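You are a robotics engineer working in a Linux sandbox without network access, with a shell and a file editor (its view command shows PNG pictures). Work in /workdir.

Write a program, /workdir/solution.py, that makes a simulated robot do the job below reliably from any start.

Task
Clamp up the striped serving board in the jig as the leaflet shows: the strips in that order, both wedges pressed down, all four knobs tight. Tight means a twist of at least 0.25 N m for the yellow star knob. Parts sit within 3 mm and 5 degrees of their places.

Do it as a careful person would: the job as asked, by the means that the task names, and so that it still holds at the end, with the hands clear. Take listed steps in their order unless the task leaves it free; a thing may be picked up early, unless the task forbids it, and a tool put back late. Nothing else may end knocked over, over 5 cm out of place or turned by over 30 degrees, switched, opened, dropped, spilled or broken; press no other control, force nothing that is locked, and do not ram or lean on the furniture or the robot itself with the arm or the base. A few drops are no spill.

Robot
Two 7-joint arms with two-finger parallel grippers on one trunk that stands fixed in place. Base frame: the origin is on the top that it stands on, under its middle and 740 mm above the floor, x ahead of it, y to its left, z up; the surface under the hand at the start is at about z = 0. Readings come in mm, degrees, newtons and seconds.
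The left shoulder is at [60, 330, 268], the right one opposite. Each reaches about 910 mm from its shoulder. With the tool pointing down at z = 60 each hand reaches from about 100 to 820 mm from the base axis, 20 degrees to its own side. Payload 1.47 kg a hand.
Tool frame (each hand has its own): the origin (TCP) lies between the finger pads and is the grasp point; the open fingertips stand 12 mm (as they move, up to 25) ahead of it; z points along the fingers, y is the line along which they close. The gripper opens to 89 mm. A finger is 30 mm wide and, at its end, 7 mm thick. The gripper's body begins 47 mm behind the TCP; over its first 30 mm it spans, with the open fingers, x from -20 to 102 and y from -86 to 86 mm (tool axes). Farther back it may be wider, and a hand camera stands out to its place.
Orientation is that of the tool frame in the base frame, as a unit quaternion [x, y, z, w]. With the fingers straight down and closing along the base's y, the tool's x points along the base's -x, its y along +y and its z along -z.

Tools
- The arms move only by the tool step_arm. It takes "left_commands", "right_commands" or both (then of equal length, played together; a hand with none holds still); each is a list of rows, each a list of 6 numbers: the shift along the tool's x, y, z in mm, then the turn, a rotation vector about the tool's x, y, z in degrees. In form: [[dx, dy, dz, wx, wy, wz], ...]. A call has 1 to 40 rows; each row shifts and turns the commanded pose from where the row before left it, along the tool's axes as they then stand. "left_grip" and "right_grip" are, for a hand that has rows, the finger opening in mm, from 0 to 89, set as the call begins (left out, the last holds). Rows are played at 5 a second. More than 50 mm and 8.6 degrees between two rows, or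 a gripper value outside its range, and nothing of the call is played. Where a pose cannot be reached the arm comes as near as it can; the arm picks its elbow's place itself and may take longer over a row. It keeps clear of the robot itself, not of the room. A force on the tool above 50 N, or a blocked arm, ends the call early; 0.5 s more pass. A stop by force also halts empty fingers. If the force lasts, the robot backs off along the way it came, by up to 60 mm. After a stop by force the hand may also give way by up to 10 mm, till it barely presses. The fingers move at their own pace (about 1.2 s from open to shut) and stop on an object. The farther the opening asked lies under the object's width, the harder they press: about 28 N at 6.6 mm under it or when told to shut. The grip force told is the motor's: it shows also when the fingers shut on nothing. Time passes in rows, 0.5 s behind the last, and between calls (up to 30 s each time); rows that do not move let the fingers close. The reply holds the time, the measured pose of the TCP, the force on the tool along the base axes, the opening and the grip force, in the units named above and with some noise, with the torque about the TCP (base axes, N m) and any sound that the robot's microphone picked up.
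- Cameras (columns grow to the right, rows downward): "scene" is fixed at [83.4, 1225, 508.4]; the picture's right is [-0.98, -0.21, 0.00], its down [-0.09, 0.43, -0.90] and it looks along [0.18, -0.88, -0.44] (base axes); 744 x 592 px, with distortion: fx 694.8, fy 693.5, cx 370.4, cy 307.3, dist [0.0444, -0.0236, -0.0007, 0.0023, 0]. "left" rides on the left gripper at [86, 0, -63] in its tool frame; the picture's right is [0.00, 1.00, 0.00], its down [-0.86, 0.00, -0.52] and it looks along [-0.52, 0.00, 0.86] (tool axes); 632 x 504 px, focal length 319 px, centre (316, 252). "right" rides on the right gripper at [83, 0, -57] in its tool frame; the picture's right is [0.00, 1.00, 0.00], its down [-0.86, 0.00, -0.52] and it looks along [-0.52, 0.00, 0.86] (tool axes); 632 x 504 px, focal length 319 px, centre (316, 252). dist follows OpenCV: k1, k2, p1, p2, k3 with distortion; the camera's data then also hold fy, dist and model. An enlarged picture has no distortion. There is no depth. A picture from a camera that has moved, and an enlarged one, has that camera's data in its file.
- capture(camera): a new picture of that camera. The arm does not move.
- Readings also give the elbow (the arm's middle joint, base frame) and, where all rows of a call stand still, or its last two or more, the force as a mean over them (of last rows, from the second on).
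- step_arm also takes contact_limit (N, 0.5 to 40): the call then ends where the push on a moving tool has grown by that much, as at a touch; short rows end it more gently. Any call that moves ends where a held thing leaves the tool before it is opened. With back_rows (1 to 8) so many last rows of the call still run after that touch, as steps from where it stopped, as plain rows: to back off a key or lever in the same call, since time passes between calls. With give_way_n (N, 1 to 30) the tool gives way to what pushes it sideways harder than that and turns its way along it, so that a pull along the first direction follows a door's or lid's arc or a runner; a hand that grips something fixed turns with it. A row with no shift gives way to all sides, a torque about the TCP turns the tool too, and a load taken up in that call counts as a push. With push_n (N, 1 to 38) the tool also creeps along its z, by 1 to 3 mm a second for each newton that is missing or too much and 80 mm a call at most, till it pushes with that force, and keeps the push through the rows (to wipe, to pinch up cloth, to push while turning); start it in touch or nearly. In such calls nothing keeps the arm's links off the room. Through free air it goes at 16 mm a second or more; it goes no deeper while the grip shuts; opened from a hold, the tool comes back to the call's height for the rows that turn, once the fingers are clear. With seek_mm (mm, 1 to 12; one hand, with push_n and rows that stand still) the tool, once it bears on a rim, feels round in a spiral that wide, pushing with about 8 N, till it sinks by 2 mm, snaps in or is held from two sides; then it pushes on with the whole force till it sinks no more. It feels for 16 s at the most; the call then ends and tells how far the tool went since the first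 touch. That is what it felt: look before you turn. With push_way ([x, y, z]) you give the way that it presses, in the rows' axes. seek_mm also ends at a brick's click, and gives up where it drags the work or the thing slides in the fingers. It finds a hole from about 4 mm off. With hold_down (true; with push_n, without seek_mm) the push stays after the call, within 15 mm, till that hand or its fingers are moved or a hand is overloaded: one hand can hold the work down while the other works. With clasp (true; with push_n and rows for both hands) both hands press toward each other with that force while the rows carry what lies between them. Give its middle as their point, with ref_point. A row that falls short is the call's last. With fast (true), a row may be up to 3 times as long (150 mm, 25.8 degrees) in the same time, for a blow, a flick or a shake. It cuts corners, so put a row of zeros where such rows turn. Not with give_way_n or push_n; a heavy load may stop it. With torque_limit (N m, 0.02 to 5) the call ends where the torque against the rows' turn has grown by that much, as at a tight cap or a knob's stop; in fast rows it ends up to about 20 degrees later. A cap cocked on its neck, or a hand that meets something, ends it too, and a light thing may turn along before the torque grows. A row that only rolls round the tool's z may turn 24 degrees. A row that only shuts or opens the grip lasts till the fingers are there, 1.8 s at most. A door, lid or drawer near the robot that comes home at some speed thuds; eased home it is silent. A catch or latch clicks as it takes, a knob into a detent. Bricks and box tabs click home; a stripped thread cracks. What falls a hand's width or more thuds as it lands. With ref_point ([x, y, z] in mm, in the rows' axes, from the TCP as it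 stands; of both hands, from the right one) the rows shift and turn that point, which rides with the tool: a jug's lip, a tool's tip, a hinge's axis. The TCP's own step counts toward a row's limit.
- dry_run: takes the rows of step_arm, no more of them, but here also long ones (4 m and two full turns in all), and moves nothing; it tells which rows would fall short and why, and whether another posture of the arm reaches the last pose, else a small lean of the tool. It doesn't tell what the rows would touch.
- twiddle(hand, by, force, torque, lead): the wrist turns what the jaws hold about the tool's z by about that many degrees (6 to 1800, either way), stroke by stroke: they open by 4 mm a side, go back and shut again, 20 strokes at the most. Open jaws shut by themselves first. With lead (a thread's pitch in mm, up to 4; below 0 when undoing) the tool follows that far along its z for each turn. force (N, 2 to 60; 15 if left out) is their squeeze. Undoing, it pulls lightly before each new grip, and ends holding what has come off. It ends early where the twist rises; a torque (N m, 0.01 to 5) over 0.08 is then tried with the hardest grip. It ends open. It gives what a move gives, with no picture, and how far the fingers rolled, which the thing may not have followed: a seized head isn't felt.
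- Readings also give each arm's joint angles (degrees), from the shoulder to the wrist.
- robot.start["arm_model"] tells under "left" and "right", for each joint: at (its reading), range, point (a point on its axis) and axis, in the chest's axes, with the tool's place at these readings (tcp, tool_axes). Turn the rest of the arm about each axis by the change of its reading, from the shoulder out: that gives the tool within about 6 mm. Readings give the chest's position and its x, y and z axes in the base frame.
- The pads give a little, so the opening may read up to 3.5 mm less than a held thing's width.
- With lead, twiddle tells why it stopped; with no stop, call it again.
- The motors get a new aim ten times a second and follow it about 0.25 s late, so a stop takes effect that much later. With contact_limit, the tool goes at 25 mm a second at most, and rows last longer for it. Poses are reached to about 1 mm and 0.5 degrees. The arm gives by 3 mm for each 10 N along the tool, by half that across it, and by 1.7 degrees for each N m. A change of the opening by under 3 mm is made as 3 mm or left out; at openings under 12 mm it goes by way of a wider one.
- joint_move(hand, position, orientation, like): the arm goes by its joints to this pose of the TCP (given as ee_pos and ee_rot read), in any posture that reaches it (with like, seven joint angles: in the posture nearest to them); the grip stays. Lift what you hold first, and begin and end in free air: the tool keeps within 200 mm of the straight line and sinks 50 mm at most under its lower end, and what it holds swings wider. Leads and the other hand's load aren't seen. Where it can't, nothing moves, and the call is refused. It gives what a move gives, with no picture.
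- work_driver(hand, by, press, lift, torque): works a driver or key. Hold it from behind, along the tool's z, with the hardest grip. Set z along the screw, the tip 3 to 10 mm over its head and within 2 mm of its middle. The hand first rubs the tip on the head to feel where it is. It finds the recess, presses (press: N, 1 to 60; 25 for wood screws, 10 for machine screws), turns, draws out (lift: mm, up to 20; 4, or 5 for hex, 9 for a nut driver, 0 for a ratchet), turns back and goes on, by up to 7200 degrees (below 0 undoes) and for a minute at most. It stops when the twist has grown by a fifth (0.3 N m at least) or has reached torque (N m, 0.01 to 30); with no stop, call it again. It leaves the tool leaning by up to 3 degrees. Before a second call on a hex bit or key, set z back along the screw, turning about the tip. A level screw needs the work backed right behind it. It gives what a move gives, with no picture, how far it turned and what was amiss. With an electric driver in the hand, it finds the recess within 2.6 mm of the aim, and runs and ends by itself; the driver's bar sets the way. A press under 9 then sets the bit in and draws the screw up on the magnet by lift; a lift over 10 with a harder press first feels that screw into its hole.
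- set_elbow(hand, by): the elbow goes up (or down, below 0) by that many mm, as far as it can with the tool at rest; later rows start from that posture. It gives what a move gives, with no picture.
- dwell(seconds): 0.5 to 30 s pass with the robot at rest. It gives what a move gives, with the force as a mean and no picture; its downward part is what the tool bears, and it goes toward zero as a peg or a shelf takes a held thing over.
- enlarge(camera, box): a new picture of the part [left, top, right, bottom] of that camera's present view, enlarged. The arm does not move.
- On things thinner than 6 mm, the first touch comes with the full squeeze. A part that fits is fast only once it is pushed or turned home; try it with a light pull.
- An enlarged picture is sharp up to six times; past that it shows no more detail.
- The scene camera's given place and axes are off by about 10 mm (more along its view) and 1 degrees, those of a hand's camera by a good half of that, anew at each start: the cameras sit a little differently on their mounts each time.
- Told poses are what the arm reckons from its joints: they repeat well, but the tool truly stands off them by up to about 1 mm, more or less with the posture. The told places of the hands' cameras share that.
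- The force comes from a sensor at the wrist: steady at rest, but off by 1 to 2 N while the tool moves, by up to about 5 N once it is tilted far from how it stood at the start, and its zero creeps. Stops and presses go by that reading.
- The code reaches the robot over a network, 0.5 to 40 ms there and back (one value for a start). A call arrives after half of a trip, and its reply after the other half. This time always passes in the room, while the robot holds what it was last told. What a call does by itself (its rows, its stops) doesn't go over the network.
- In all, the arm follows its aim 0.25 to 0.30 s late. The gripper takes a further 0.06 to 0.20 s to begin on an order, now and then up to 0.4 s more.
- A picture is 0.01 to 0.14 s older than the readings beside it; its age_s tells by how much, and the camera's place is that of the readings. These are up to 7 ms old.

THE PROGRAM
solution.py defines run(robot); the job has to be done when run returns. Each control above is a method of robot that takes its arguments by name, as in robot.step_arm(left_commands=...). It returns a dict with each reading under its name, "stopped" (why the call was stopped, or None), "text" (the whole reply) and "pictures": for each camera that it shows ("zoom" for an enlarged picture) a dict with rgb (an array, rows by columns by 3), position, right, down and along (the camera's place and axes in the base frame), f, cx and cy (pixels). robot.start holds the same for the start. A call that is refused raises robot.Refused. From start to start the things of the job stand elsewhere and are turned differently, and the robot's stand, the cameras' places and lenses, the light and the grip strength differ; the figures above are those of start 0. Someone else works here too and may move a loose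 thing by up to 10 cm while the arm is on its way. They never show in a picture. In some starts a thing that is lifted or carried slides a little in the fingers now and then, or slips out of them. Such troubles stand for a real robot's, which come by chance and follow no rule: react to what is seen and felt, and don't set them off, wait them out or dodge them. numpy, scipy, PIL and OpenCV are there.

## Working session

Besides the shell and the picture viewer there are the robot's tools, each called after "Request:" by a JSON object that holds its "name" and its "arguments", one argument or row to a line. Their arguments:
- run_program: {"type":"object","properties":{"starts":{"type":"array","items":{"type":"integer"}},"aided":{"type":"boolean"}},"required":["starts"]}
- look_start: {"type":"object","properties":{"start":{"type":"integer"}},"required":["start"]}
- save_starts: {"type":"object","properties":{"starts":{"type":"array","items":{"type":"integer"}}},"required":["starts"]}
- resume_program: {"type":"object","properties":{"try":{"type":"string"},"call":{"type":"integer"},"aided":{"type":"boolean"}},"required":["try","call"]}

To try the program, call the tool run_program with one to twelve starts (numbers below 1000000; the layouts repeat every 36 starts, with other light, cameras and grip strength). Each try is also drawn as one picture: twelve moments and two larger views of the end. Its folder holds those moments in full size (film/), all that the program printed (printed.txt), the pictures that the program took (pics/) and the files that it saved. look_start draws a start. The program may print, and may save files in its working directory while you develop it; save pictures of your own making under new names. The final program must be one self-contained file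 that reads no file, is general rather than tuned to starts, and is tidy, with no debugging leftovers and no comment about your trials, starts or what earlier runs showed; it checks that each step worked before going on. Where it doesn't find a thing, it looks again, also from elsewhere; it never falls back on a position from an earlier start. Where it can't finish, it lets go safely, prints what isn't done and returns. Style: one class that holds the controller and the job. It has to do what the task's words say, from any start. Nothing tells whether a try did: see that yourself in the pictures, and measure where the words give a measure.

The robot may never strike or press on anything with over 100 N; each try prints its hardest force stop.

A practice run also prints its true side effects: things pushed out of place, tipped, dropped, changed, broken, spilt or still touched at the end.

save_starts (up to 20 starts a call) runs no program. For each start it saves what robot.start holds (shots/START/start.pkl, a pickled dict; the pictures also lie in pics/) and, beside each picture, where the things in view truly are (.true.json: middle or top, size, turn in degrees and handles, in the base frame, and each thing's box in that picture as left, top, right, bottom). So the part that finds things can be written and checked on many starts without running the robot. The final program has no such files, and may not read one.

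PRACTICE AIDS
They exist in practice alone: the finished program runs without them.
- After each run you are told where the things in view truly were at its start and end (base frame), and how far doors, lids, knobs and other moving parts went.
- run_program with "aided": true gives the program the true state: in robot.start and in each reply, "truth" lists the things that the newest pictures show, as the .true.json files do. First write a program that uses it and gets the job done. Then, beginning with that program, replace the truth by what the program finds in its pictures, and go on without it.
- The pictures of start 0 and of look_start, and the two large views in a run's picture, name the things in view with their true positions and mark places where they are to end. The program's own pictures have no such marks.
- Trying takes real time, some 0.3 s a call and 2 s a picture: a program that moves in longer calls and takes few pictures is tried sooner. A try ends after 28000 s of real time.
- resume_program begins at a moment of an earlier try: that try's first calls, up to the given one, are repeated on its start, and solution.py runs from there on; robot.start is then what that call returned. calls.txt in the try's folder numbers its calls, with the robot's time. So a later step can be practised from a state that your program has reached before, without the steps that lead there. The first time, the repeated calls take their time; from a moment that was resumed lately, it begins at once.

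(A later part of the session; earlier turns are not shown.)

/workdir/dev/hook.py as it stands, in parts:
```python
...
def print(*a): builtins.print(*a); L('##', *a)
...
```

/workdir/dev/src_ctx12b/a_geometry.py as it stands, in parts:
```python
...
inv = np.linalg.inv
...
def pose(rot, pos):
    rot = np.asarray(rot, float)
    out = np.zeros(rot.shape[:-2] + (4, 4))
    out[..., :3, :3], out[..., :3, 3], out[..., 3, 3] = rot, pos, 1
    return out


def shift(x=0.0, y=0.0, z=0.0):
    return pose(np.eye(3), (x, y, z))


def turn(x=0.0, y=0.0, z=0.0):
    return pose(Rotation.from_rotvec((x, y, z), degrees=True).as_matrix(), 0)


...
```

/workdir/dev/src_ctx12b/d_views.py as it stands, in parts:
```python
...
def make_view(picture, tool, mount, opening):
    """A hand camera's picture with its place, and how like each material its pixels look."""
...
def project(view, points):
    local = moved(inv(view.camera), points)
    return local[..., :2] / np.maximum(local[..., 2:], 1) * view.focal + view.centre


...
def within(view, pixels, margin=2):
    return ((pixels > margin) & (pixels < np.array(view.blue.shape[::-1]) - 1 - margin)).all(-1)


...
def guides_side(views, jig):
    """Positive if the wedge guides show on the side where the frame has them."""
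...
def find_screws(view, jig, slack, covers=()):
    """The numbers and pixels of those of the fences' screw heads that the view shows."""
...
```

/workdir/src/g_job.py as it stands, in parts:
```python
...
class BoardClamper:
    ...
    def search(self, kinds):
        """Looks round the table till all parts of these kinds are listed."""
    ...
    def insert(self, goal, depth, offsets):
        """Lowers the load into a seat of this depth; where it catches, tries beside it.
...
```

```bash
cd /workdir; cat src/e_parts.py; cat runs/044_start127/pics/020_left.json; ls runs/044_start127/pics/*.png | xargs -n1 basename | head -70 | tr '\n' ' '; echo; ls runs/044_start128/pics/*.png | xargs -n1 basename | head -40 | tr '\n' ' '; ls dev
```

```text
# ---------------------------------------------------------------- seeing the parts

# How far a part may be off its guessed pose: shifts and turns in the base's axes.
LYING, ASLANT = (15, 15, 0.3, 0.2, 0.2, 10), (15, 15, 14, 8, 8, 10)
UPRIGHT = (15, 15, 2, 0.2, 0.2, 10)


def family(kind):
    return next(group for group in FAMILIES if kind.colour in group)


def silhouette(kind, frame, view, planes):
    """The outline's points that the view shows, their outward normals, and their share of all."""
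    eye = moved(inv(frame), view.camera[:3, 3])
    points, way, first, second = kind.edges.transpose(1, 0, 2)
    sight = eye - points
    rim = (first * sight).sum(1) * (second * sight).sum(1) < 0
    points, normals = points[rim], np.cross(way[rim], sight[rim])
    normals = unit(normals) * np.sign((normals * (first + second)[rim]).sum(1))[:, None]
    if len(kind.planes) > 1:
        beside = points + 0.5 * normals
        outer = ~hidden(eye, 2 * beside - eye, kind.planes)
        points, normals = points[outer], normals[outer]
    points, normals = moved(frame, points), normals @ frame[:3, :3].T
    shown = within(view, project(view, points), 5)
    beside = points + normals + 2 * unit(view.camera[:3, 3] - points)
    shown[shown] = ~hidden(view.camera[:3, 3], beside[shown], planes)
    return points[shown], normals[shown], shown.sum() / max(len(shown), 1)


def find_edges(kind, view, points, normals, reach):
    """For each outline point: how far out the picture has the edge, how clear, and mm a pixel."""
    pixel = moved(inv(view.camera), points)[:, 2:] / view.focal
    steps = np.linspace(-1, 1, 33)
    offsets = steps * np.maximum(reach, 3 * pixel)
    stride = np.maximum(pixel, reach / 16)

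    def profile(image, strides):
        along = (offsets + strides * stride)[..., None] * normals[:, None]
        return sample(image, project(view, points[:, None] + along))

    like = view.like[family(kind)]
    drop = (np.maximum(profile(like, -1), profile(like, -2.5))
            - np.minimum(profile(like, 2.5), profile(like, 4))) / 255
    inner, outer = profile(view.rgb, -0.7), profile(view.rgb, 0.7)
    change = norm(inner - outer, axis=2) / ((inner + outer).mean(2) + 120)
    strength = np.clip(drop, 0.02, 0.6) * change * np.exp(-steps ** 2 / 2)
    best = strength.argmax(1)
    weight = np.maximum(strength - 0.7 * strength.max(1, keepdims=True), 0) + 1e-12
    weight *= abs(np.arange(len(steps)) - best[:, None]) <= 4
    clear = np.clip(4 * drop[np.arange(len(best)), best] - 0.4, 0, 1)
    return np.average(offsets, 1, weight), clear, pixel[:, 0]


def fit_part(kind, frame, views, covers, reach, play=LYING):
    """Draws a part's outline onto the edges in the views; play is how far it may be off.

    Its score is high if edges pin it down every way, its agreement if none speak against it.
    """
    planes = [box_planes(own_hand(view) + covers) for view in views]
    total, stiffness, glare = np.zeros(6), 1 / np.array(play, float) ** 2, 0.3
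    for span in [s for s in (14, 9, 6, 4, 2.5) if s <= reach] + [1.5, 1.5]:
        rows = []
        for view, screen in zip(views, planes):
            points, normals, _ = silhouette(kind, frame, view, screen)
            if len(points) > 3:
                lever = np.radians(np.cross(points - frame[:3, 3], normals))
                rows.append((np.c_[normals, lever], *find_edges(kind, view, points, normals, span)))
        if not rows:
            return Record(kind=kind, frame=frame, score=0.0, agreement=0.0)
        slopes, offset, clear, pixel = (np.concatenate(column) for column in zip(*rows))
        left = offset - glare * pixel
        for width in (1, 0.4, 0.2):
            weight = clear / (1 + (left / np.maximum(width * span, 0.7 * pixel)) ** 2) / pixel ** 2
            step = np.linalg.solve(slopes.T * weight @ slopes + np.diag(stiffness),
                                   slopes.T * weight @ (offset - glare * pixel) - stiffness * total)
            glare = np.clip(np.median((offset - slopes @ step) / pixel), -0.3, 0.9)
            left = offset - glare * pixel - slopes @ step
        total += step
        frame = pose((turn(*step[3:]) @ frame)[:3, :3], frame[:3, 3] + step[:3])
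    agree = clear * np.exp(-(left / (pixel + (0.25 if len(views) == 1 else 0.7))) ** 2 / 2)
    flat = slopes[:, :2]
    shown, agreed = flat.T @ flat + np.eye(2), flat.T * agree @ flat
    score, agreement = (np.sqrt(abs(np.linalg.eigvals(inv(shown) @ found)).min() * agree.mean())
                        for found in (agreed, agreed + np.eye(2)))
    return Record(kind=kind, frame=frame, score=score, agreement=agreement)


def face_pixels(kind, frame, view, covers):
    """Pixels a little inside a part's outline."""
    points, normals, _ = silhouette(kind, frame, view, box_planes(own_hand(view) + covers))
    return project(view, points - 5 * normals)


def hole_spots(kind, frame, view):
    """Where a part of this shape would show a hole: its middle, then spots beside it."""
    facing = unit(moved(inv(frame), view.camera[:3, 3]))[2]
    face = np.sign(facing) * kind.size[2] / 2
    if kind is KNOB and abs(facing) > 0.45:
        return [moved(frame, ring(np.array([0, 8.5, 8.5, 8.5]), (0, 90, 210, 330), face))]
    if kind in (OAK, WIDE) and abs(frame[2, 2]) > 0.8:
        return [moved(frame, [(end * x, 0, face) for x in (108, 96, 119)]) for end in (-1, 1)]
    return []


def resemblance(kind, frame, views, covers):
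    """How well a part's inside matches its kind, 0 to 1: by its holes, or else by its shade."""
    shades, holes = [], []
    for view in views:
        pixels = face_pixels(kind, frame, view, covers)[None]
        if pixels.size:
            shades.append(sample(view.like[kind.colour], pixels).mean() / 255)
        for spots in hole_spots(kind, frame, view):
            pixels = project(view, spots)
            if within(view, pixels).all() and not hidden(
                    view.camera[:3, 3], spots, box_planes(own_hand(view) + covers)).any():
                hole, *beside = sample(view.rgb, pixels[None])[0].mean(1)
                holes.append((hole < 0.75 * np.sort(beside)[-2]) == (kind is not WIDE))
    return float(np.mean(holes or shades or [0]))


def sharpest_step(frame, view):
    """The sharpest change of shade along a bar's top, clear of the fingers; high if it ends early."""
    points = moved(frame, [(x, 0, 0) for x in range(-96, 97, 2)]) + (0, 0, 10)
    pixels = project(view, points)
    shown = (within(view, pixels, 5) & (abs(moved(inv(view.tool), points)[:, 0]) > 28)
             & ~hidden(view.camera[:3, 3], points, box_planes(own_hand(view))))
    shades = np.log(sample(cv2.GaussianBlur(view.rgb, (0, 0), 1), pixels[None])[0] + 20)
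    shades -= 0.8 * shades.mean(1, keepdims=True)  # a shadow's edge is to count for little
    return (norm(shades[2:] - shades[:-2], axis=1) * (shown[2:] & shown[:-2])).max()


def pointer_angle(view, top):
    """The angle about a frame on a knob's top at which the view has the knob's dark line."""
    spots = moved(top, [ring(radius, range(360), 0) for radius in range(9, 15)])
    shade = sample(view.rgb, project(view, spots))[..., 0].mean(0)
    return (2 * shade - np.roll(shade, 12) - np.roll(shade, -12)).argmin()


def blobs(view, group, covers):
    """Outlines of the patches of a colour family that no cover accounts for."""
    mask = np.uint8(view.like[group] > 127)
    paint_over(mask, view, covers, 0)
    mask = cv2.morphologyEx(mask, cv2.MORPH_OPEN, np.ones((5, 5), np.uint8))
    return [line[:, 0] for line in cv2.findContours(mask, cv2.RETR_EXTERNAL, cv2.CHAIN_APPROX_NONE)[0]]


def distinct(kind, frames):
    kept = []
    for frame in frames:
        if all(abs(frame - other @ twin).max() > 0.1 for other in kept for twin in kind.twins):
            kept.append(frame)
    return kept


def guesses(kind, view, outline):
    """Frames in which a part of this kind, lying on the table, could make the outline."""
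    frames = []
    for rest in kind.rests:
        size = np.ptp(moved(rest, kind.points), axis=0)
        middle, sides, yaw = cv2.minAreaRect(np.float32(onto(view, outline, size[2] / 2)[:, :2]))
        if not 0.55 * size[:2].max() < max(sides) < 2.3 * size[:2].max() or min(sides) < 8:
            continue
        for quarter in range(4):
            spare = (np.roll(sides, quarter) - size[:2]) / 2
            turned = shift(*middle) @ turn(z=yaw + 90 * quarter)
            if not kind.long:
                frames.append(turned @ rest)
            elif (sides[0] > sides[1]) == (quarter % 2 == 0):
                ways = [(-s, s) if abs(s) > limit else (0,) for s, limit in zip(spare, (10, 14))]
                frames += [turned @ shift(x, y) @ rest for x, y in product(*ways)]
    return distinct(kind, frames)


def heap_guesses(kind, view, spot, reach, covers):
    """Frames near a spot, the likeliest first, for a part that may lie aslant or on other things."""
    like = view.like[family(kind)].copy()
    paint_over(like, view, covers, 100)
    found = []
    for rest, level in product(kind.rests, (0, 25, 52, 75)):
        length, width, height = np.ptp(moved(rest, kind.points), axis=0) / 2
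        width = min(width, 14) if kind.long else width
        span = int(np.hypot(length, width)) + 20

        def footprint(x, y):
            beyond = np.maximum(abs(x) - length, y - width)
            return beyond < 0, (beyond > 5) & (beyond < 17)

        xs, ys = (np.arange(m - reach - span, m + reach + span, 3.0) for m in spot[:2])
        chart = sample(like, project(view, grid(xs, ys, level + height))) / 255
        score, frame = best_match(chart, xs, ys, span, footprint)
        turns = (product((0, 180), (0, -10, 10) if level else (0,)) if kind.long
                 else product(range(0, 360, 45), (0,)))
        found += [(score, raised(frame, level) @ turn(z=yaw) @ turn(y=pitch) @ rest)
                  for yaw, pitch in turns if score > 0.4]
    return distinct(kind, [frame for _, frame in sorted(found, key=lambda pair: -pair[0])])


def tumbled(frame):
    """Frames for a knob that is where this one is, but may lean any way."""
    ways = [turn(z=yaw) @ turn(x=tilt) for yaw in range(0, 360, 45) for tilt in range(-150, 181, 30)]
    return [shift(*frame[:3, 3]) @ way for way in distinct(KNOB, ways)]


def best_fit(choices, views, covers, play=LYING):
    """The best of several (kind, frame) guesses after fitting.

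    Usual rests are a little favoured, and so are frames that neither float nor sink into things.
    """
    fits = [fit_part(kind, frame, views, covers, 14, play) for kind, frame in choices]
    for fit in fits:
        fit.likeness = resemblance(fit.kind, fit.frame, views, covers) if fit.score > 0.3 else 0
        fit.merit = fit.score + 0.25 * fit.likeness
        fit.rank = fit.merit + 0.1 * lies_as(fit.kind, fit.frame, fit.kind.rests[0]) * (fit.likeness > 0.6)
        if play is ASLANT:
            fit.rank -= min(abs(clearance(fit.frame, fit.kind.boxes, covers + [TABLE])[0]), 8) / 40
    return max(fits, key=lambda fit: fit.rank, default=Record(score=0.0))
{"position": [381.2, 135.0, 507.0], "right": [1.0, 0.0019, -0.0007], "down": [0.002, -0.9813, 0.1925], "along": [-0.0003, -0.1925, -0.9813], "f": 319.2, "cx": 316.0, "cy": 252.0, "age_s": 0.076}000_left.png 000_right.png 000_scene.png 020_left.png 023_left.png 028_left.png 033_left.png 040_left.png 045_left.png 048_left.png 052_left.png 057_left.png 060_left.png 064_left.png 075_right.png 080_right.png 085_right.png 090_right.png 095_right.png 099_right.png 1005_right.png 1008_right.png 1012_right.png 1015_right.png 1023_left.png 1029_right.png 102_right.png 1033_right.png 1037_right.png 1041_right.png 1047_right.png 1050_right.png 1054_right.png 1057_right.png 1065_left.png 1071_right.png 1075_right.png 1079_right.png 107_right.png 1083_right.png 1086_right.png 1090_right.png 1093_right.png 1104_left.png 1110_right.png 1114_right.png 1118_right.png 1122_right.png 1127_right.png 1130_right.png 1134_right.png 1137_right.png 113_right.png 1145_left.png 1152_right.png 1156_right.png 1160_right.png 1164_right.png 1167_right.png 1171_right.png 1174_right.png 1182_left.png 1188_right.png 1192_right.png 1198_right.png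 119_right.png 1202_right.png 124_right.png 127_right.png 132_right.png 
000_left.png 000_right.png 000_scene.png 019_left.png 024_left.png 029_left.png 034_left.png 038_left.png 043_left.png 047_left.png 053_left.png 058_left.png 063_left.png 066_left.png 078_right.png 083_right.png 088_right.png 092_right.png 097_right.png 103_right.png 106_right.png 112_right.png 118_right.png 121_right.png 125_right.png 129_right.png 136_right.png 144_right.png 170_right.png 173_right.png 177_right.png 182_right.png 185_right.png 189_right.png 206_right.png 209_right.png 212_right.png 218_right.png 221_right.png 224_right.png build.sh
cal0.py
ed.py
final_v1.py
final_v2.py
hook.py
kin.py
knobset.pkl
knobset.py
lg.sh
meas.py
meas2.py
mont.py
mounts.pkl
mv.py
off.py
src_ctx10a
src_ctx11a
src_ctx12a
src_ctx12b
src_ctx4
src_ctx8a
st.py
sv.py
t_acc.py
t_all.py
t_cal.py
t_cal2.py
t_det.py
t_dq.py
t_flip.py
t_held.py
t_insp.py
t_jig.py
t_knob.py
t_pick.py
t_plan.py
t_pull.py
t_recal.py
t_rests.py
t_route.py
t_self.py
t_take.py
t_turns.py
t_uf.py
t_yaw.py
tab.py
tr.py
x_flip.py
x_self.py
x_twist.py
x_uf.py
xlib.py
ylib.pyxargs: basename: terminated by signal 13
xargs: basename: terminated by signal 13
```

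```bash
cd /workdir; cat dev/mont.py; cd runs/044_start128/pics; python3 ../../../dev/mont.py /tmp/a.png 4 0.6 019_left.png 024_left.png 029_left.png 034_left.png 038_left.png 043_left.png 047_left.png 053_left.png 078_right.png 083_right.png 088_right.png 092_right.png 097_right.png 103_right.png 106_right.png 112_right.png; cd ../../044_start127/pics; python3 ../../../dev/mont.py /tmp/b.png 4 0.6 020_left.png 023_left.png 028_left.png 033_left.png 075_right.png 080_right.png 085_right.png 090_right.png 1005_right.png 1008_right.png 1012_right.png 1015_right.png 1029_right.png 1033_right.png 1037_right.png 1041_right.png
```

```text
import sys,pickle
from PIL import Image, ImageDraw
def mont(files,out,cols=3,scale=1.0):
    ims=[]
    for f in files:
        im=Image.fromarray(pickle.load(open(f,'rb'))['rgb']) if f.endswith('.pkl') else Image.open(f).convert('RGB')
        im=im.resize((int(632*scale),int(504*scale)),Image.LANCZOS)
        ImageDraw.Draw(im).text((4,4),f.split('/')[-1],fill=(255,0,255)); ims.append(im)
    w,h=ims[0].size
    W=Image.new('RGB',(w*min(cols,len(ims)),h*((len(ims)+cols-1)//cols)))
    for i,im in enumerate(ims): W.paste(im,((i%cols)*w,(i//cols)*h))
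    W.save(out,quality=92)
if __name__=='__main__': mont(sys.argv[4:],sys.argv[1],int(sys.argv[2]),float(sys.argv[3]))
```

View /tmp/a.png

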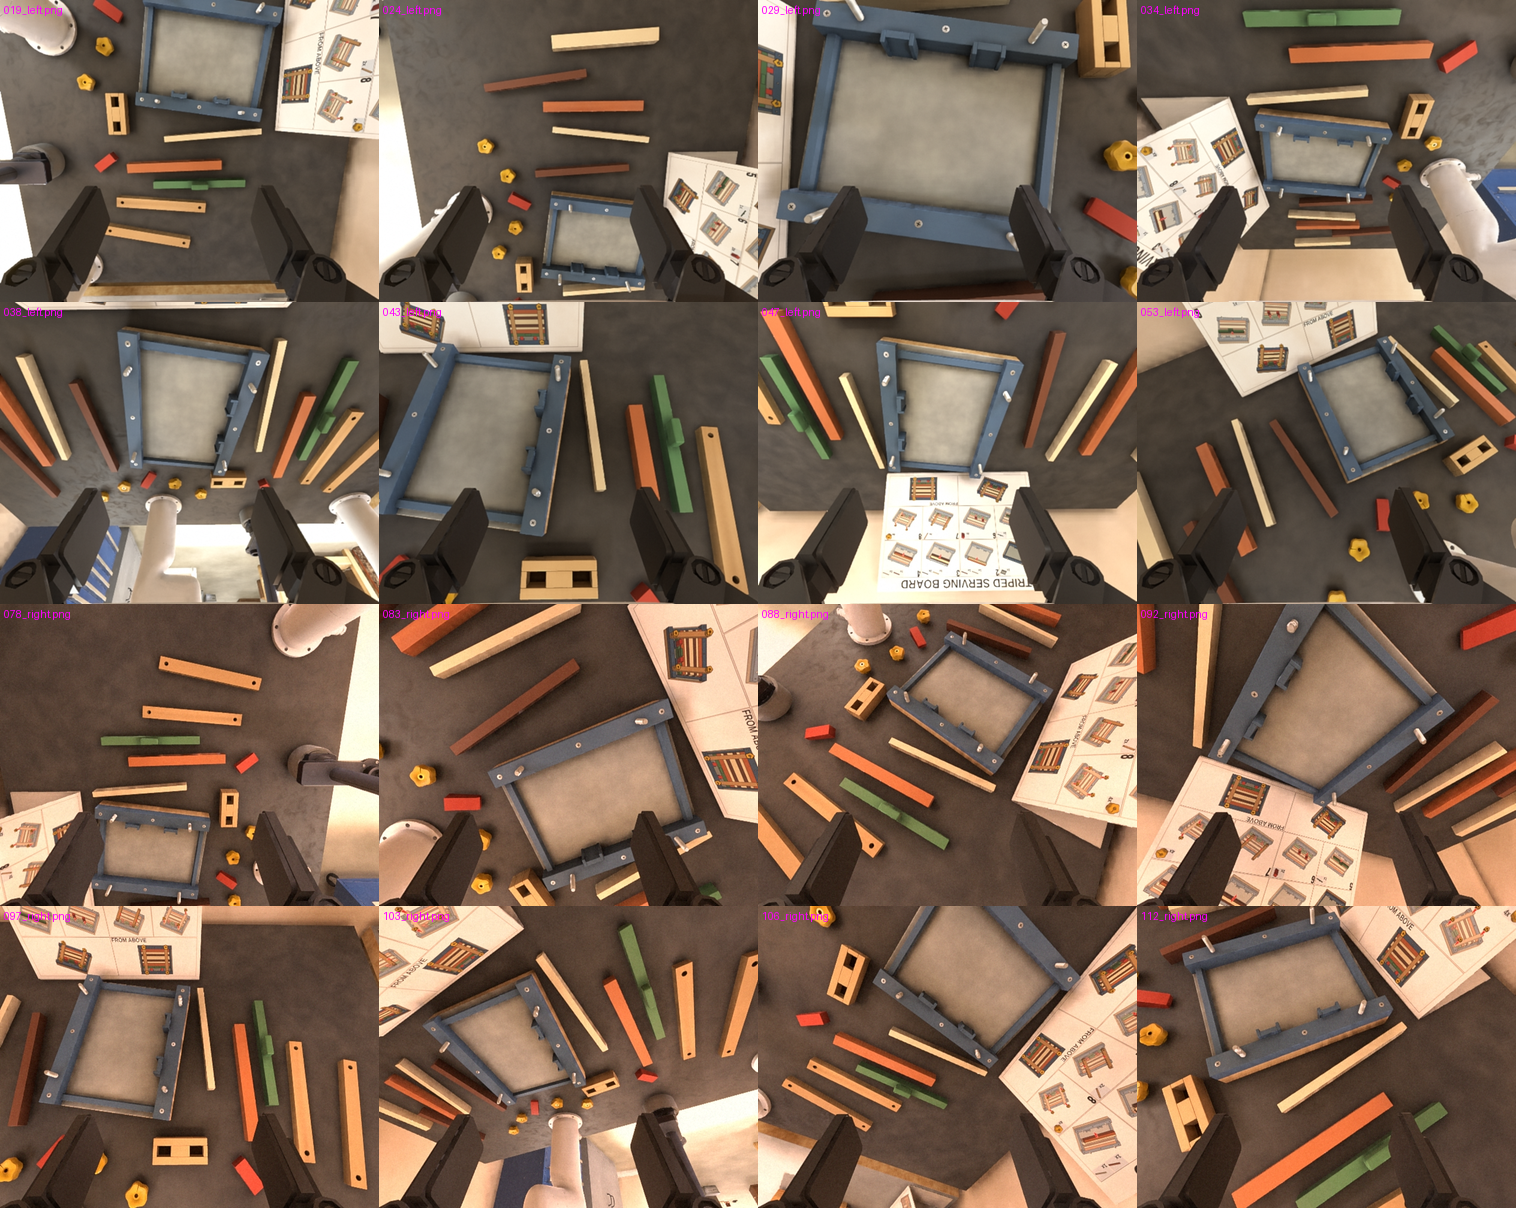

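View /tmp/b.png

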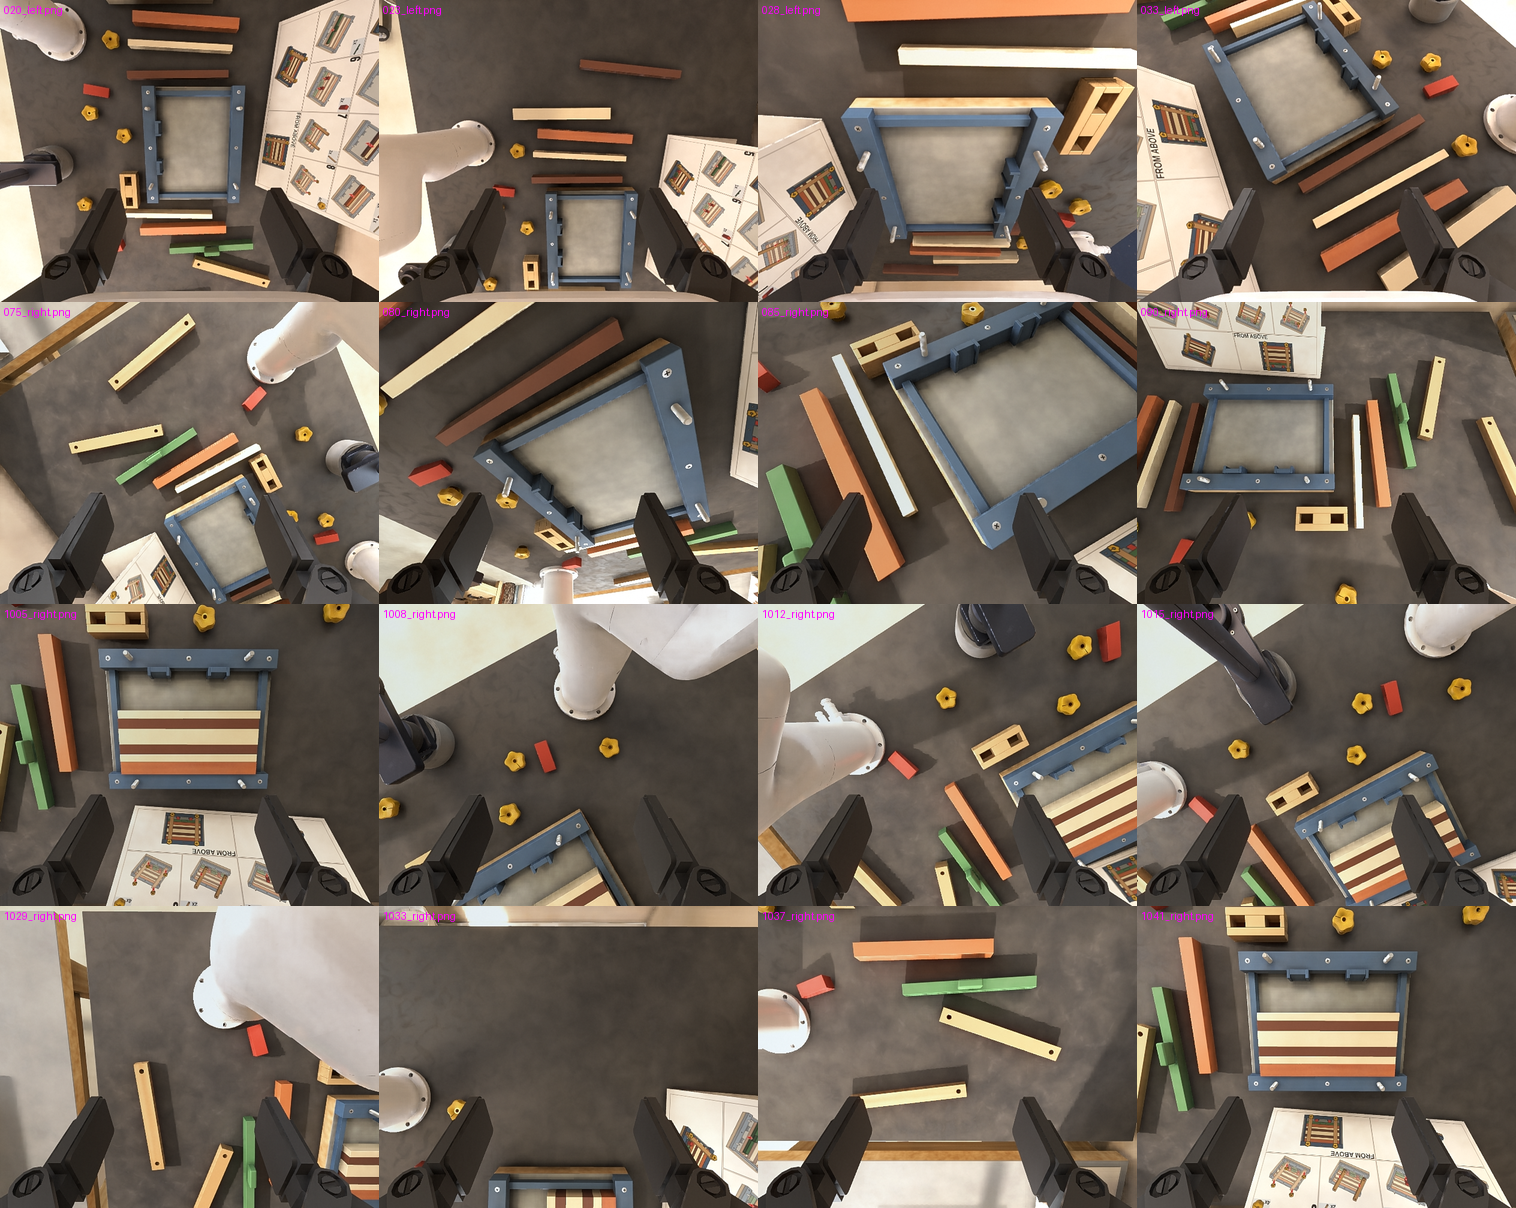

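```bash
cd /workdir; cat > dev/rp.py <<'E'
"""Offline views from a final run's saved pictures."""
import sys, json, glob, os, pickle, re, numpy as np, cv2
sys.path.insert(0, '/workdir')
import types
def source(d='src'):
    m = types.ModuleType('S'); exec(''.join(open(f).read() for f in sorted(glob.glob('/workdir/%s/[a-z]_*.py' % d))), m.__dict__); return m
def pictures(run):
    fs = [f for f in glob.glob('/workdir/runs/%s/pics/*.png' % run) if re.search(r'/\d+_(left|right)\.png', f) and '/000_' not in f]
    return sorted(fs, key=lambda f: int(os.path.basename(f).split('_')[0]))
def load(f):
    j = json.load(open(f[:-4] + '.json')); j['rgb'] = cv2.imread(f)[..., ::-1].copy(); return j
MOUNT = np.eye(4); MOUNT[:3, :3] = np.transpose([[0, 1, 0], [-.857, 0, -.515], [-.515, 0, .857]]); MOUNT[:3, 3] = (85, 0, -60)
def view(S, f):
    j = load(f); cam = S.pose(np.transpose([j['right'], j['down'], j['along']]), j['position'])
    v = S.make_view(j, cam @ np.linalg.inv(MOUNT), MOUNT, 89); v.hand = 'left' if 'left' in os.path.basename(f) else 'right'
    v.told = v.tool; v.name = os.path.basename(f); v.joints = np.zeros(7)
    return v
def table(rgb):
    logs = np.log(cv2.GaussianBlur(rgb.astype(np.float32), (0, 0), 0.8) + 8)
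    return np.dstack([logs[..., ::2] - logs[..., 1:2], logs[..., 1]])
E
cat > /tmp/t1.py <<'E'
import sys; sys.path.insert(0,'/workdir/dev')
from rp import *
np.set_printoptions(suppress=True, precision=2, linewidth=200)
S=source()
jig=S.shift(429,248)@S.turn(z=-8)
for f in pictures('044_start128')[:24]:
    v=view(S,f); sh=table(v.rgb)
    upper = sh[:2 * len(sh) // 3:4, ::4].reshape(-1, 3)
    g = upper[(abs(upper - (0.06, -0.08, 4.35)) < (0.2, 0.2, 0.9)).all(1)]
    n=len(g)/len(upper); g=g[g[:,2]<=np.percentile(g[:,2],70)]
    dark=upper[upper[:,2]<4.7]
    print(v.name, 'grey share %.2f'%n, np.median(g,0), 'dark', np.median(dark,0), 'guides %.3f'%S.guides_side([v],jig), 'screws', len(S.find_screws(v,jig,18)[0]))
print()
for f in pictures('044_start127'):
    v=view(S,f); p=S.project(v,np.array([[358+dx,-199,25.] for dx in (-60,0,60)]))
    if S.within(v,p).all() and (int(v.name.split('_')[0])<140 or 1000<int(v.name.split('_')[0])<1060):
        sh=table(v.rgb); upper = sh[:2 * len(sh) // 3:4, ::4].reshape(-1, 3)
        g = upper[(abs(upper - (0.06, -0.08, 4.35)) < (0.2, 0.2, 0.9)).all(1)];g=g[g[:,2]<=np.percentile(g[:,2],70)]; t=np.median(g,0)
        c=np.int32(p[1]); print(v.name, v.rgb[c[1],c[0]], 'table', t, 'shade', sh[c[1],c[0]]-t, {k:int(v.like[k][c[1],c[0]]) for k in ('cherry','walnut','oak','maple')})
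E
python3 /tmp/t1.py
```

```text
019_left.png grey share 0.73 [ 0.11 -0.12  4.38] dark [ 0.11 -0.13  4.36] guides -0.176 screws 5
024_left.png grey share 0.83 [ 0.12 -0.14  4.26] dark [ 0.12 -0.14  4.29] guides 0.312 screws 5
029_left.png grey share 0.82 [ 0.08 -0.12  4.49] dark [ 0.1  -0.12  4.38] guides 0.076 screws 5
034_left.png grey share 0.72 [ 0.11 -0.13  4.35] dark [ 0.11 -0.13  4.35] guides -0.374 screws 6
038_left.png grey share 0.79 [ 0.11 -0.13  4.4 ] dark [ 0.11 -0.13  4.4 ] guides 0.307 screws 6
043_left.png grey share 0.74 [ 0.11 -0.13  4.28] dark [ 0.11 -0.13  4.3 ] guides -0.009 screws 5
047_left.png grey share 0.73 [ 0.11 -0.14  4.41] dark [ 0.11 -0.14  4.43] guides -0.274 screws 5
053_left.png grey share 0.74 [ 0.12 -0.14  4.2 ] dark [ 0.12 -0.14  4.23] guides 0.310 screws 6
058_left.png grey share 0.79 [ 0.11 -0.13  4.23] dark [ 0.11 -0.13  4.25] guides 0.138 screws 3
063_left.png grey share 0.77 [ 0.11 -0.12  4.42] dark [ 0.11 -0.13  4.38] guides 0.128 screws 6
066_left.png grey share 0.75 [ 0.11 -0.13  4.48] dark [ 0.12 -0.14  4.45] guides -0.367 screws 6
078_right.png grey share 0.51 [ 0.25 -0.19  4.29] dark [ 0.26 -0.19  4.3 ] guides -0.188 screws 4
083_right.png grey share 0.48 [ 0.24 -0.17  4.49] dark [ 0.26 -0.19  4.27] guides 0.135 screws 5
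088_right.png grey share 0.40 [ 0.23 -0.16  4.55] dark [ 0.27 -0.21  4.34] guides -0.393 screws 6
092_right.png grey share 0.56 [ 0.23 -0.16  4.38] dark [ 0.26 -0.21  4.25] guides -0.295 screws 4
097_right.png grey share 0.42 [ 0.24 -0.18  4.34] dark [ 0.26 -0.2   4.27] guides 0.074 screws 6
103_right.png grey share 0.40 [ 0.24 -0.19  4.43] dark [ 0.26 -0.2   4.34] guides 0.183 screws 2
106_right.png grey share 0.45 [ 0.24 -0.19  4.49] dark [ 0.26 -0.2   4.35] guides -0.299 screws 5
112_right.png grey share 0.48 [ 0.23 -0.17  4.38] dark [ 0.26 -0.2   4.27] guides -0.380 screws 6
118_right.png grey share 0.72 [ 0.2  -0.16  4.65] dark [ 0.25 -0.2   4.38] guides 0.254 screws 5
121_right.png grey share 0.72 [ 0.2  -0.16  4.59] dark [ 0.25 -0.2   4.33] guides -0.298 screws 4
125_right.png grey share 0.33 [ 0.25 -0.2   4.46] dark [ 0.27 -0.21  4.39] guides 0.000 screws 1
129_right.png grey share 0.27 [ 0.25 -0.21  4.29] dark [ 0.27 -0.22  4.26] guides 0.026 screws 1
136_right.png grey share 0.44 [ 0.25 -0.21  4.31] dark [ 0.25 -0.2   4.31] guides 0.000 screws 0

020_left.png [171 106  73] table [ 0.13 -0.12  4.29] shade [ 0.3  -0.22  0.45] {'cherry': 117, 'walnut': 131, 'oak': 5, 'maple': 0}
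040_left.png [255 172 110] table [ 0.14 -0.12  4.54] shade [ 0.25 -0.31  0.65] {'cherry': 8, 'walnut': 7, 'oak': 236, 'maple': 1}
048_left.png [255 171 109] table [ 0.14 -0.12  4.48] shade [ 0.25 -0.31  0.7 ] {'cherry': 10, 'walnut': 7, 'oak': 233, 'maple': 1}
060_left.png [61 47 26] table [ 0.14 -0.14  4.15] shade [ 0.11 -0.37 -0.17] {'cherry': 0, 'walnut': 0, 'oak': 251, 'maple': 2}
075_right.png [246 169 112] table [ 0.09 -0.09  4.62] shade [ 0.26 -0.29  0.56] {'cherry': 29, 'walnut': 33, 'oak': 188, 'maple': 2}
080_right.png [173 157 148] table [ 0.1  -0.12  4.18] shade [-0.03  0.07  0.91] {'cherry': 0, 'walnut': 0, 'oak': 0, 'maple': 1}
085_right.png [218 149 100] table [ 0.1  -0.11  4.54] shade [ 0.27 -0.28  0.52] {'cherry': 45, 'walnut': 48, 'oak': 157, 'maple': 3}
090_right.png [237 167 113] table [ 0.1  -0.1   4.48] shade [ 0.24 -0.27  0.68] {'cherry': 12, 'walnut': 4, 'oak': 235, 'maple': 1}
099_right.png [241 166 110] table [ 0.1  -0.12  4.29] shade [ 0.25 -0.27  0.88] {'cherry': 25, 'walnut': 6, 'oak': 220, 'maple': 1}
102_right.png [232 163 111] table [ 0.09 -0.1   4.46] shade [ 0.24 -0.27  0.69] {'cherry': 18, 'walnut': 7, 'oak': 227, 'maple': 1}
119_right.png [255 207 162] table [ 0.1  -0.12  4.2 ] shade [ 0.1  -0.11  1.15] {'cherry': 0, 'walnut': 0, 'oak': 229, 'maple': 24}
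124_right.png [234 169 118] table [ 0.09 -0.1   4.51] shade [ 0.22 -0.23  0.66] {'cherry': 14, 'walnut': 3, 'oak': 233, 'maple': 2}
127_right.png [248 175 126] table [ 0.1  -0.11  4.45] shade [ 0.23 -0.2   0.77] {'cherry': 134, 'walnut': 16, 'oak': 99, 'maple': 3}
132_right.png [252 185 131] table [ 0.16 -0.18  4.22] shade [ 0.14 -0.15  1.04] {'cherry': 0, 'walnut': 0, 'oak': 251, 'maple': 3}
138_right.png [232 167 116] table [ 0.1  -0.1   4.56] shade [ 0.22 -0.25  0.61] {'cherry': 9, 'walnut': 2, 'oak': 240, 'maple': 1}
1005_right.png [215 158 118] table [ 0.1  -0.11  4.23] shade [ 0.2  -0.16  0.88] {'cherry': 64, 'walnut': 25, 'oak': 152, 'maple': 11}
1012_right.png [242 163 105] table [ 0.09 -0.1   4.4 ] shade [ 0.29 -0.31  0.74] {'cherry': 47, 'walnut': 38, 'oak': 164, 'maple': 2}
1015_right.png [240 170 115] table [ 0.09 -0.1   4.31] shade [ 0.24 -0.27  0.87] {'cherry': 14, 'walnut': 3, 'oak': 235, 'maple': 1}
1029_right.png [58 56 54] table [ 0.09 -0.09  4.6 ] shade [-0.05  0.06 -0.44] {'cherry': 0, 'walnut': 0, 'oak': 0, 'maple': 0}
1037_right.png [241 165 112] table [ 0.09 -0.1   4.62] shade [ 0.27 -0.27  0.54] {'cherry': 50, 'walnut': 48, 'oak': 153, 'maple': 2}
1041_right.png [241 177 132] table [ 0.1  -0.11  4.33] shade [ 0.2  -0.17  0.89] {'cherry': 66, 'walnut': 23, 'oak': 150, 'maple': 12}
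1047_right.png [231 170 126] table [ 0.1  -0.12  4.27] shade [ 0.19 -0.16  0.9 ] {'cherry': 47, 'walnut': 20, 'oak': 174, 'maple': 11}
1054_right.png [255 173 112] table [ 0.09 -0.1   4.45] shade [ 0.28 -0.31  0.75] {'cherry': 36, 'walnut': 33, 'oak': 180, 'maple': 2}
1057_right.png [253 182 125] table [ 0.09 -0.1   4.37] shade [ 0.23 -0.25  0.88] {'cherry': 10, 'walnut': 1, 'oak': 241, 'maple': 1}
```

Request:
{"name": "save_starts", "arguments": {
  "starts": [1000,1001,1002,1003,1004,1005,1006,1007,1008,1009,1010,1011,1012,1013,1014,1015,1016,1017,1018,1019]
}}

```text
shots/1000: start.pkl, pics/000_scene.true.json, pics/000_right.true.json, pics/000_left.true.json
shots/1001: start.pkl, pics/000_scene.true.json, pics/000_right.true.json, pics/000_left.true.json
shots/1002: start.pkl, pics/000_scene.true.json, pics/000_right.true.json, pics/000_left.true.json
shots/1003: start.pkl, pics/000_scene.true.json, pics/000_right.true.json, pics/000_left.true.json
shots/1004: start.pkl, pics/000_scene.true.json, pics/000_right.true.json, pics/000_left.true.json
shots/1005: start.pkl, pics/000_scene.true.json, pics/000_right.true.json, pics/000_left.true.json
shots/1006: start.pkl, pics/000_scene.true.json, pics/000_right.true.json, pics/000_left.true.json
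shots/1007: start.pkl, pics/000_scene.true.json, pics/000_right.true.json, pics/000_left.true.json
shots/1008: start.pkl, pics/000_scene.true.json, pics/000_right.true.json, pics/000_left.true.json
shots/1009: start.pkl, pics/000_scene.true.json, pics/000_right.true.json, pics/000_left.true.json
shots/1010: start.pkl, pics/000_scene.true.json, pics/000_right.true.json, pics/000_left.true.json
shots/1011: start.pkl, pics/000_scene.true.json, pics/000_right.true.json, pics/000_left.true.json
shots/1012: start.pkl, pics/000_scene.true.json, pics/000_right.true.json, pics/000_left.true.json
shots/1013: start.pkl, pics/000_scene.true.json, pics/000_right.true.json, pics/000_left.true.json
shots/1014: start.pkl, pics/000_scene.true.json, pics/000_right.true.json, pics/000_left.true.json
shots/1015: start.pkl, pics/000_scene.true.json, pics/000_right.true.json, pics/000_left.true.json
shots/1016: start.pkl, pics/000_scene.true.json, pics/000_right.true.json, pics/000_left.true.json
shots/1017: start.pkl, pics/000_scene.true.json, pics/000_right.true.json, pics/000_left.true.json
shots/1018: start.pkl, pics/000_scene.true.json, pics/000_right.true.json, pics/000_left.true.json
shots/1019: start.pkl, pics/000_scene.true.json, pics/000_right.true.json, pics/000_left.true.json
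```

```bash
cd /workdir; cp -r src dev/src_ctx13a; ls shots | tr '\n' ' '; ls shots/1000 shots/1000/pics; python3 -c "
import json;d=json.load(open('shots/1000/pics/000_left.true.json'));print(json.dumps(d)[:1500])"; cat dev/t_det.py; nproc; free -g
```

```text
0 1 10 1000 1001 1002 1003 1004 1005 1006 1007 1008 1009 1010 1011 1012 1013 1014 1015 1016 1017 1018 1019 11 12 13 14 15 16 17 18 19 2 20 21 22 23 24 25 26 27 28 29 3 30 31 32 33 34 35 4 5 6 7 8 9 shots/1000:
pics
start.pkl

shots/1000/pics:
000_left.json
000_left.png
000_left.true.json
000_right.json
000_right.png
000_right.true.json
000_scene.json
000_scene.png
000_scene.true.json
{"time_s": 0.0, "things": [{"name": "clamping jig", "centre": [426.0, -32.0, 40.0], "size": [300.0, 246.0, 79.0], "yaw": -163.0, "tilt": 0, "foot_top_z": [0.0, 79.0], "box": [0, 23, 285, 316]}, {"name": "cherry strip", "centre": [318.0, 258.0, 13.0], "size": [250.0, 24.0, 25.0], "yaw": 2.0, "tilt": 0, "foot_top_z": [0.0, 25.0], "box": [372, 0, 416, 211]}, {"name": "narrow maple strip", "centre": [377.0, -227.0, 13.0], "size": [250.0, 14.0, 25.0], "yaw": -2.0, "tilt": 0, "foot_top_z": [0.0, 25.0], "box": [0, 159, 42, 248]}, {"name": "walnut strip", "centre": [347.0, 168.0, 13.0], "size": [250.0, 18.0, 25.0], "yaw": 2.0, "tilt": 0, "foot_top_z": [0.0, 25.0], "box": [296, 0, 321, 231]}, {"name": "wide maple strip", "centre": [366.0, 314.0, 13.0], "size": [250.0, 28.0, 25.0], "yaw": 0.0, "tilt": 0, "foot_top_z": [0.0, 25.0], "box": [403, 19, 475, 244]}, {"name": "walnut strip", "centre": [307.0, 384.0, 13.0], "size": [250.0, 18.0, 25.0], "yaw": -176.0, "tilt": 0, "foot_top_z": [0.0, 25.0], "box": [472, 0, 544, 204]}, {"name": "narrow maple strip", "centre": [370.0, 205.0, 13.0], "size": [250.0, 14.0, 25.0], "yaw": 0.0, "tilt": 0, "foot_top_z":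 [0.0, 25.0], "box": [332, 23, 356, 245]}, {"name": "cherry strip", "centre": [428.0, -297.0, 13.0], "size": [250.0, 24.0, 25.0], "yaw": 180.0, "tilt": 0, "foot_top_z": [0.0, 25.0], "box": [0, 240, 17, 277]}, {"name": "pressure bar", "centre": [396.0, -338.0, 22.0], "size": [250.0, 20.0, 44.0], "yaw": 0.0, "tilt": 0, "foot_top_z": [0.0, 44.0
exec(open('/workdir/dev/off.py').read())
import sys
SH=[(60,330,268),(60,-330,268)]
def detect(v,jig):
    fixed=carried(jig,JIG)+stand_boxes(SH); found=[]
    for group in FAMILIES:
        for rnd in range(2):
            new=0
            for line in blobs(v,group,fixed+[b for f in found for b in carried(f.frame,f.kind.boxes)]):
                c=onto(v,line,10).mean(0)
                if not(-85<c[0]<640 and abs(c[1]-jig[1,3])<680): continue
                cov=fixed+[b for f in found for b in carried(f.frame,f.kind.boxes)]
                ch=[(k,g) for k in KINDS if k.colour in group for g in guesses(k,v,line,0)]
                f=best_fit(ch,[v],cov,14)
                if f and f.score>.3: found.append(f); f.n=len(ch); new+=1
            if not new: break
    return found
def err(f,T):
    e=[untwist(inv(T)@f.frame@tw) for tw in f.kind.twins]
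    return min(e,key=lambda e:norm(e[3:]))
R=[]
for s in map(int,sys.argv[1:]) if sys.argv[1:] else STARTS:
    vs,jig,th=calibrated(s); th={(t['name'],tuple(t['centre'])):t for t in th+layout(s)}.values(); parts=[(TK[t['name']],true_pose(t)) for t in th if t['name'] in TK]; hit=np.zeros(len(parts),int)
    t0=time.time()
    for i,v in enumerate(vs):
        for f in detect(v,jig):
            j=np.argmin([norm(T[:3,3]-f.frame[:3,3]) for k,T in parts]); k,T=parts[j]; e=err(f,T)
            if f.kind is STAND or norm(T[:3,3]-f.frame[:3,3])>60 and f.kind is KNOB: continue
            ok=k is f.kind and norm(e[:3])<(10 if s==24 else 5) and (norm(e[3:])<4 or k is KNOB and norm(e[3:5])<4)
            R.append((s,i,f.kind.name,k.name,f.score,ok,e,norm(v.camera[:3,3]-T[:3,3])))
            if ok and f.score>.5: hit[j]+=1
            if not ok and f.score>.5: print(s,i,v.tag,f.kind.name,'|',k.name,'%.2f'%f.score,e.round(),f.frame[:3,3].round())
    print(s,'time/view %.2f'%((time.time()-t0)/len(vs)),'missed',[(k.name,T[:2,3]) for (k,T),h in zip(parts,hit) if not h])
pickle.dump(R,open('/tmp/R.pkl','wb'))
for k in KINDS:
    a=[r for r in R if r[2]==k.name]; g=[r for r in a if r[5]]
    if g: print(k.name,len(g),len(a)-len(g),'score',np.percentile([r[4] for r in g],[5,25,50,90]),'rms',np.sqrt(np.mean([r[6]**2 for r in g],0)))
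2
               total        used        free      shared  buff/cache   available
Mem:               3           0           3           0           0           3
Swap:              0           0           0
```

Request:
{"name": "save_starts", "arguments": {
  "starts": [1020,1021,1022,1023,1024,1025,1026,1027,1028,1029,1030,1031,1032,1033,1034,1035,1036,1037,1038,1039]
}}

```text
shots/1020: start.pkl, pics/000_scene.true.json, pics/000_right.true.json, pics/000_left.true.json
shots/1021: start.pkl, pics/000_scene.true.json, pics/000_right.true.json, pics/000_left.true.json
shots/1022: start.pkl, pics/000_scene.true.json, pics/000_right.true.json, pics/000_left.true.json
shots/1023: start.pkl, pics/000_scene.true.json, pics/000_right.true.json, pics/000_left.true.json
shots/1024: start.pkl, pics/000_scene.true.json, pics/000_right.true.json, pics/000_left.true.json
shots/1025: start.pkl, pics/000_scene.true.json, pics/000_right.true.json, pics/000_left.true.json
shots/1026: start.pkl, pics/000_scene.true.json, pics/000_right.true.json, pics/000_left.true.json
shots/1027: start.pkl, pics/000_scene.true.json, pics/000_right.true.json, pics/000_left.true.json
shots/1028: start.pkl, pics/000_scene.true.json, pics/000_right.true.json, pics/000_left.true.json
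shots/1029: start.pkl, pics/000_scene.true.json, pics/000_right.true.json, pics/000_left.true.json
shots/1030: start.pkl, pics/000_scene.true.json, pics/000_right.true.json, pics/000_left.true.json
shots/1031: start.pkl, pics/000_scene.true.json, pics/000_right.true.json, pics/000_left.true.json
shots/1032: start.pkl, pics/000_scene.true.json, pics/000_right.true.json, pics/000_left.true.json
shots/1033: start.pkl, pics/000_scene.true.json, pics/000_right.true.json, pics/000_left.true.json
shots/1034: start.pkl, pics/000_scene.true.json, pics/000_right.true.json, pics/000_left.true.json
shots/1035: start.pkl, pics/000_scene.true.json, pics/000_right.true.json, pics/000_left.true.json
shots/1036: start.pkl, pics/000_scene.true.json, pics/000_right.true.json, pics/000_left.true.json
shots/1037: start.pkl, pics/000_scene.true.json, pics/000_right.true.json, pics/000_left.true.json
shots/1038: start.pkl, pics/000_scene.true.json, pics/000_right.true.json, pics/000_left.true.json
shots/1039: start.pkl, pics/000_scene.true.json, pics/000_right.true.json, pics/000_left.true.json
```

Request:
{"name": "save_starts", "arguments": {
  "starts": [1040,1041,1042,1043,1044,1045,1046,1047,1048,1049,1050,1051,1052,1053,1054,1055,1056,1057,1058,1059]
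}}

```text
shots/1040: start.pkl, pics/000_scene.true.json, pics/000_right.true.json, pics/000_left.true.json
shots/1041: start.pkl, pics/000_scene.true.json, pics/000_right.true.json, pics/000_left.true.json
shots/1042: start.pkl, pics/000_scene.true.json, pics/000_right.true.json, pics/000_left.true.json
shots/1043: start.pkl, pics/000_scene.true.json, pics/000_right.true.json, pics/000_left.true.json
shots/1044: start.pkl, pics/000_scene.true.json, pics/000_right.true.json, pics/000_left.true.json
shots/1045: start.pkl, pics/000_scene.true.json, pics/000_right.true.json, pics/000_left.true.json
shots/1046: start.pkl, pics/000_scene.true.json, pics/000_right.true.json, pics/000_left.true.json
shots/1047: start.pkl, pics/000_scene.true.json, pics/000_right.true.json, pics/000_left.true.json
shots/1048: start.pkl, pics/000_scene.true.json, pics/000_right.true.json, pics/000_left.true.json
shots/1049: start.pkl, pics/000_scene.true.json, pics/000_right.true.json, pics/000_left.true.json
shots/1050: start.pkl, pics/000_scene.true.json, pics/000_right.true.json, pics/000_left.true.json
shots/1051: start.pkl, pics/000_scene.true.json, pics/000_right.true.json, pics/000_left.true.json
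shots/1052: start.pkl, pics/000_scene.true.json, pics/000_right.true.json, pics/000_left.true.json
shots/1053: start.pkl, pics/000_scene.true.json, pics/000_right.true.json, pics/000_left.true.json
shots/1054: start.pkl, pics/000_scene.true.json, pics/000_right.true.json, pics/000_left.true.json
shots/1055: start.pkl, pics/000_scene.true.json, pics/000_right.true.json, pics/000_left.true.json
shots/1056: start.pkl, pics/000_scene.true.json, pics/000_right.true.json, pics/000_left.true.json
shots/1057: start.pkl, pics/000_scene.true.json, pics/000_right.true.json, pics/000_left.true.json
shots/1058: start.pkl, pics/000_scene.true.json, pics/000_right.true.json, pics/000_left.true.json
shots/1059: start.pkl, pics/000_scene.true.json, pics/000_right.true.json, pics/000_left.true.json
```

Request:
{"name": "save_starts", "arguments": {
  "starts": [1060,1061,1062,1063,1064,1065,1066,1067,1068,1069,1070,1071,1072,1073,1074,1075,1076,1077,1078,1079]
}}

```text
shots/1060: start.pkl, pics/000_scene.true.json, pics/000_right.true.json, pics/000_left.true.json
shots/1061: start.pkl, pics/000_scene.true.json, pics/000_right.true.json, pics/000_left.true.json
shots/1062: start.pkl, pics/000_scene.true.json, pics/000_right.true.json, pics/000_left.true.json
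shots/1063: start.pkl, pics/000_scene.true.json, pics/000_right.true.json, pics/000_left.true.json
shots/1064: start.pkl, pics/000_scene.true.json, pics/000_right.true.json, pics/000_left.true.json
shots/1065: start.pkl, pics/000_scene.true.json, pics/000_right.true.json, pics/000_left.true.json
shots/1066: start.pkl, pics/000_scene.true.json, pics/000_right.true.json, pics/000_left.true.json
shots/1067: start.pkl, pics/000_scene.true.json, pics/000_right.true.json, pics/000_left.true.json
shots/1068: start.pkl, pics/000_scene.true.json, pics/000_right.true.json, pics/000_left.true.json
shots/1069: start.pkl, pics/000_scene.true.json, pics/000_right.true.json, pics/000_left.true.json
shots/1070: start.pkl, pics/000_scene.true.json, pics/000_right.true.json, pics/000_left.true.json
shots/1071: start.pkl, pics/000_scene.true.json, pics/000_right.true.json, pics/000_left.true.json
shots/1072: start.pkl, pics/000_scene.true.json, pics/000_right.true.json, pics/000_left.true.json
shots/1073: start.pkl, pics/000_scene.true.json, pics/000_right.true.json, pics/000_left.true.json
shots/1074: start.pkl, pics/000_scene.true.json, pics/000_right.true.json, pics/000_left.true.json
shots/1075: start.pkl, pics/000_scene.true.json, pics/000_right.true.json, pics/000_left.true.json
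shots/1076: start.pkl, pics/000_scene.true.json, pics/000_right.true.json, pics/000_left.true.json
shots/1077: start.pkl, pics/000_scene.true.json, pics/000_right.true.json, pics/000_left.true.json
shots/1078: start.pkl, pics/000_scene.true.json, pics/000_right.true.json, pics/000_left.true.json
shots/1079: start.pkl, pics/000_scene.true.json, pics/000_right.true.json, pics/000_left.true.json
```

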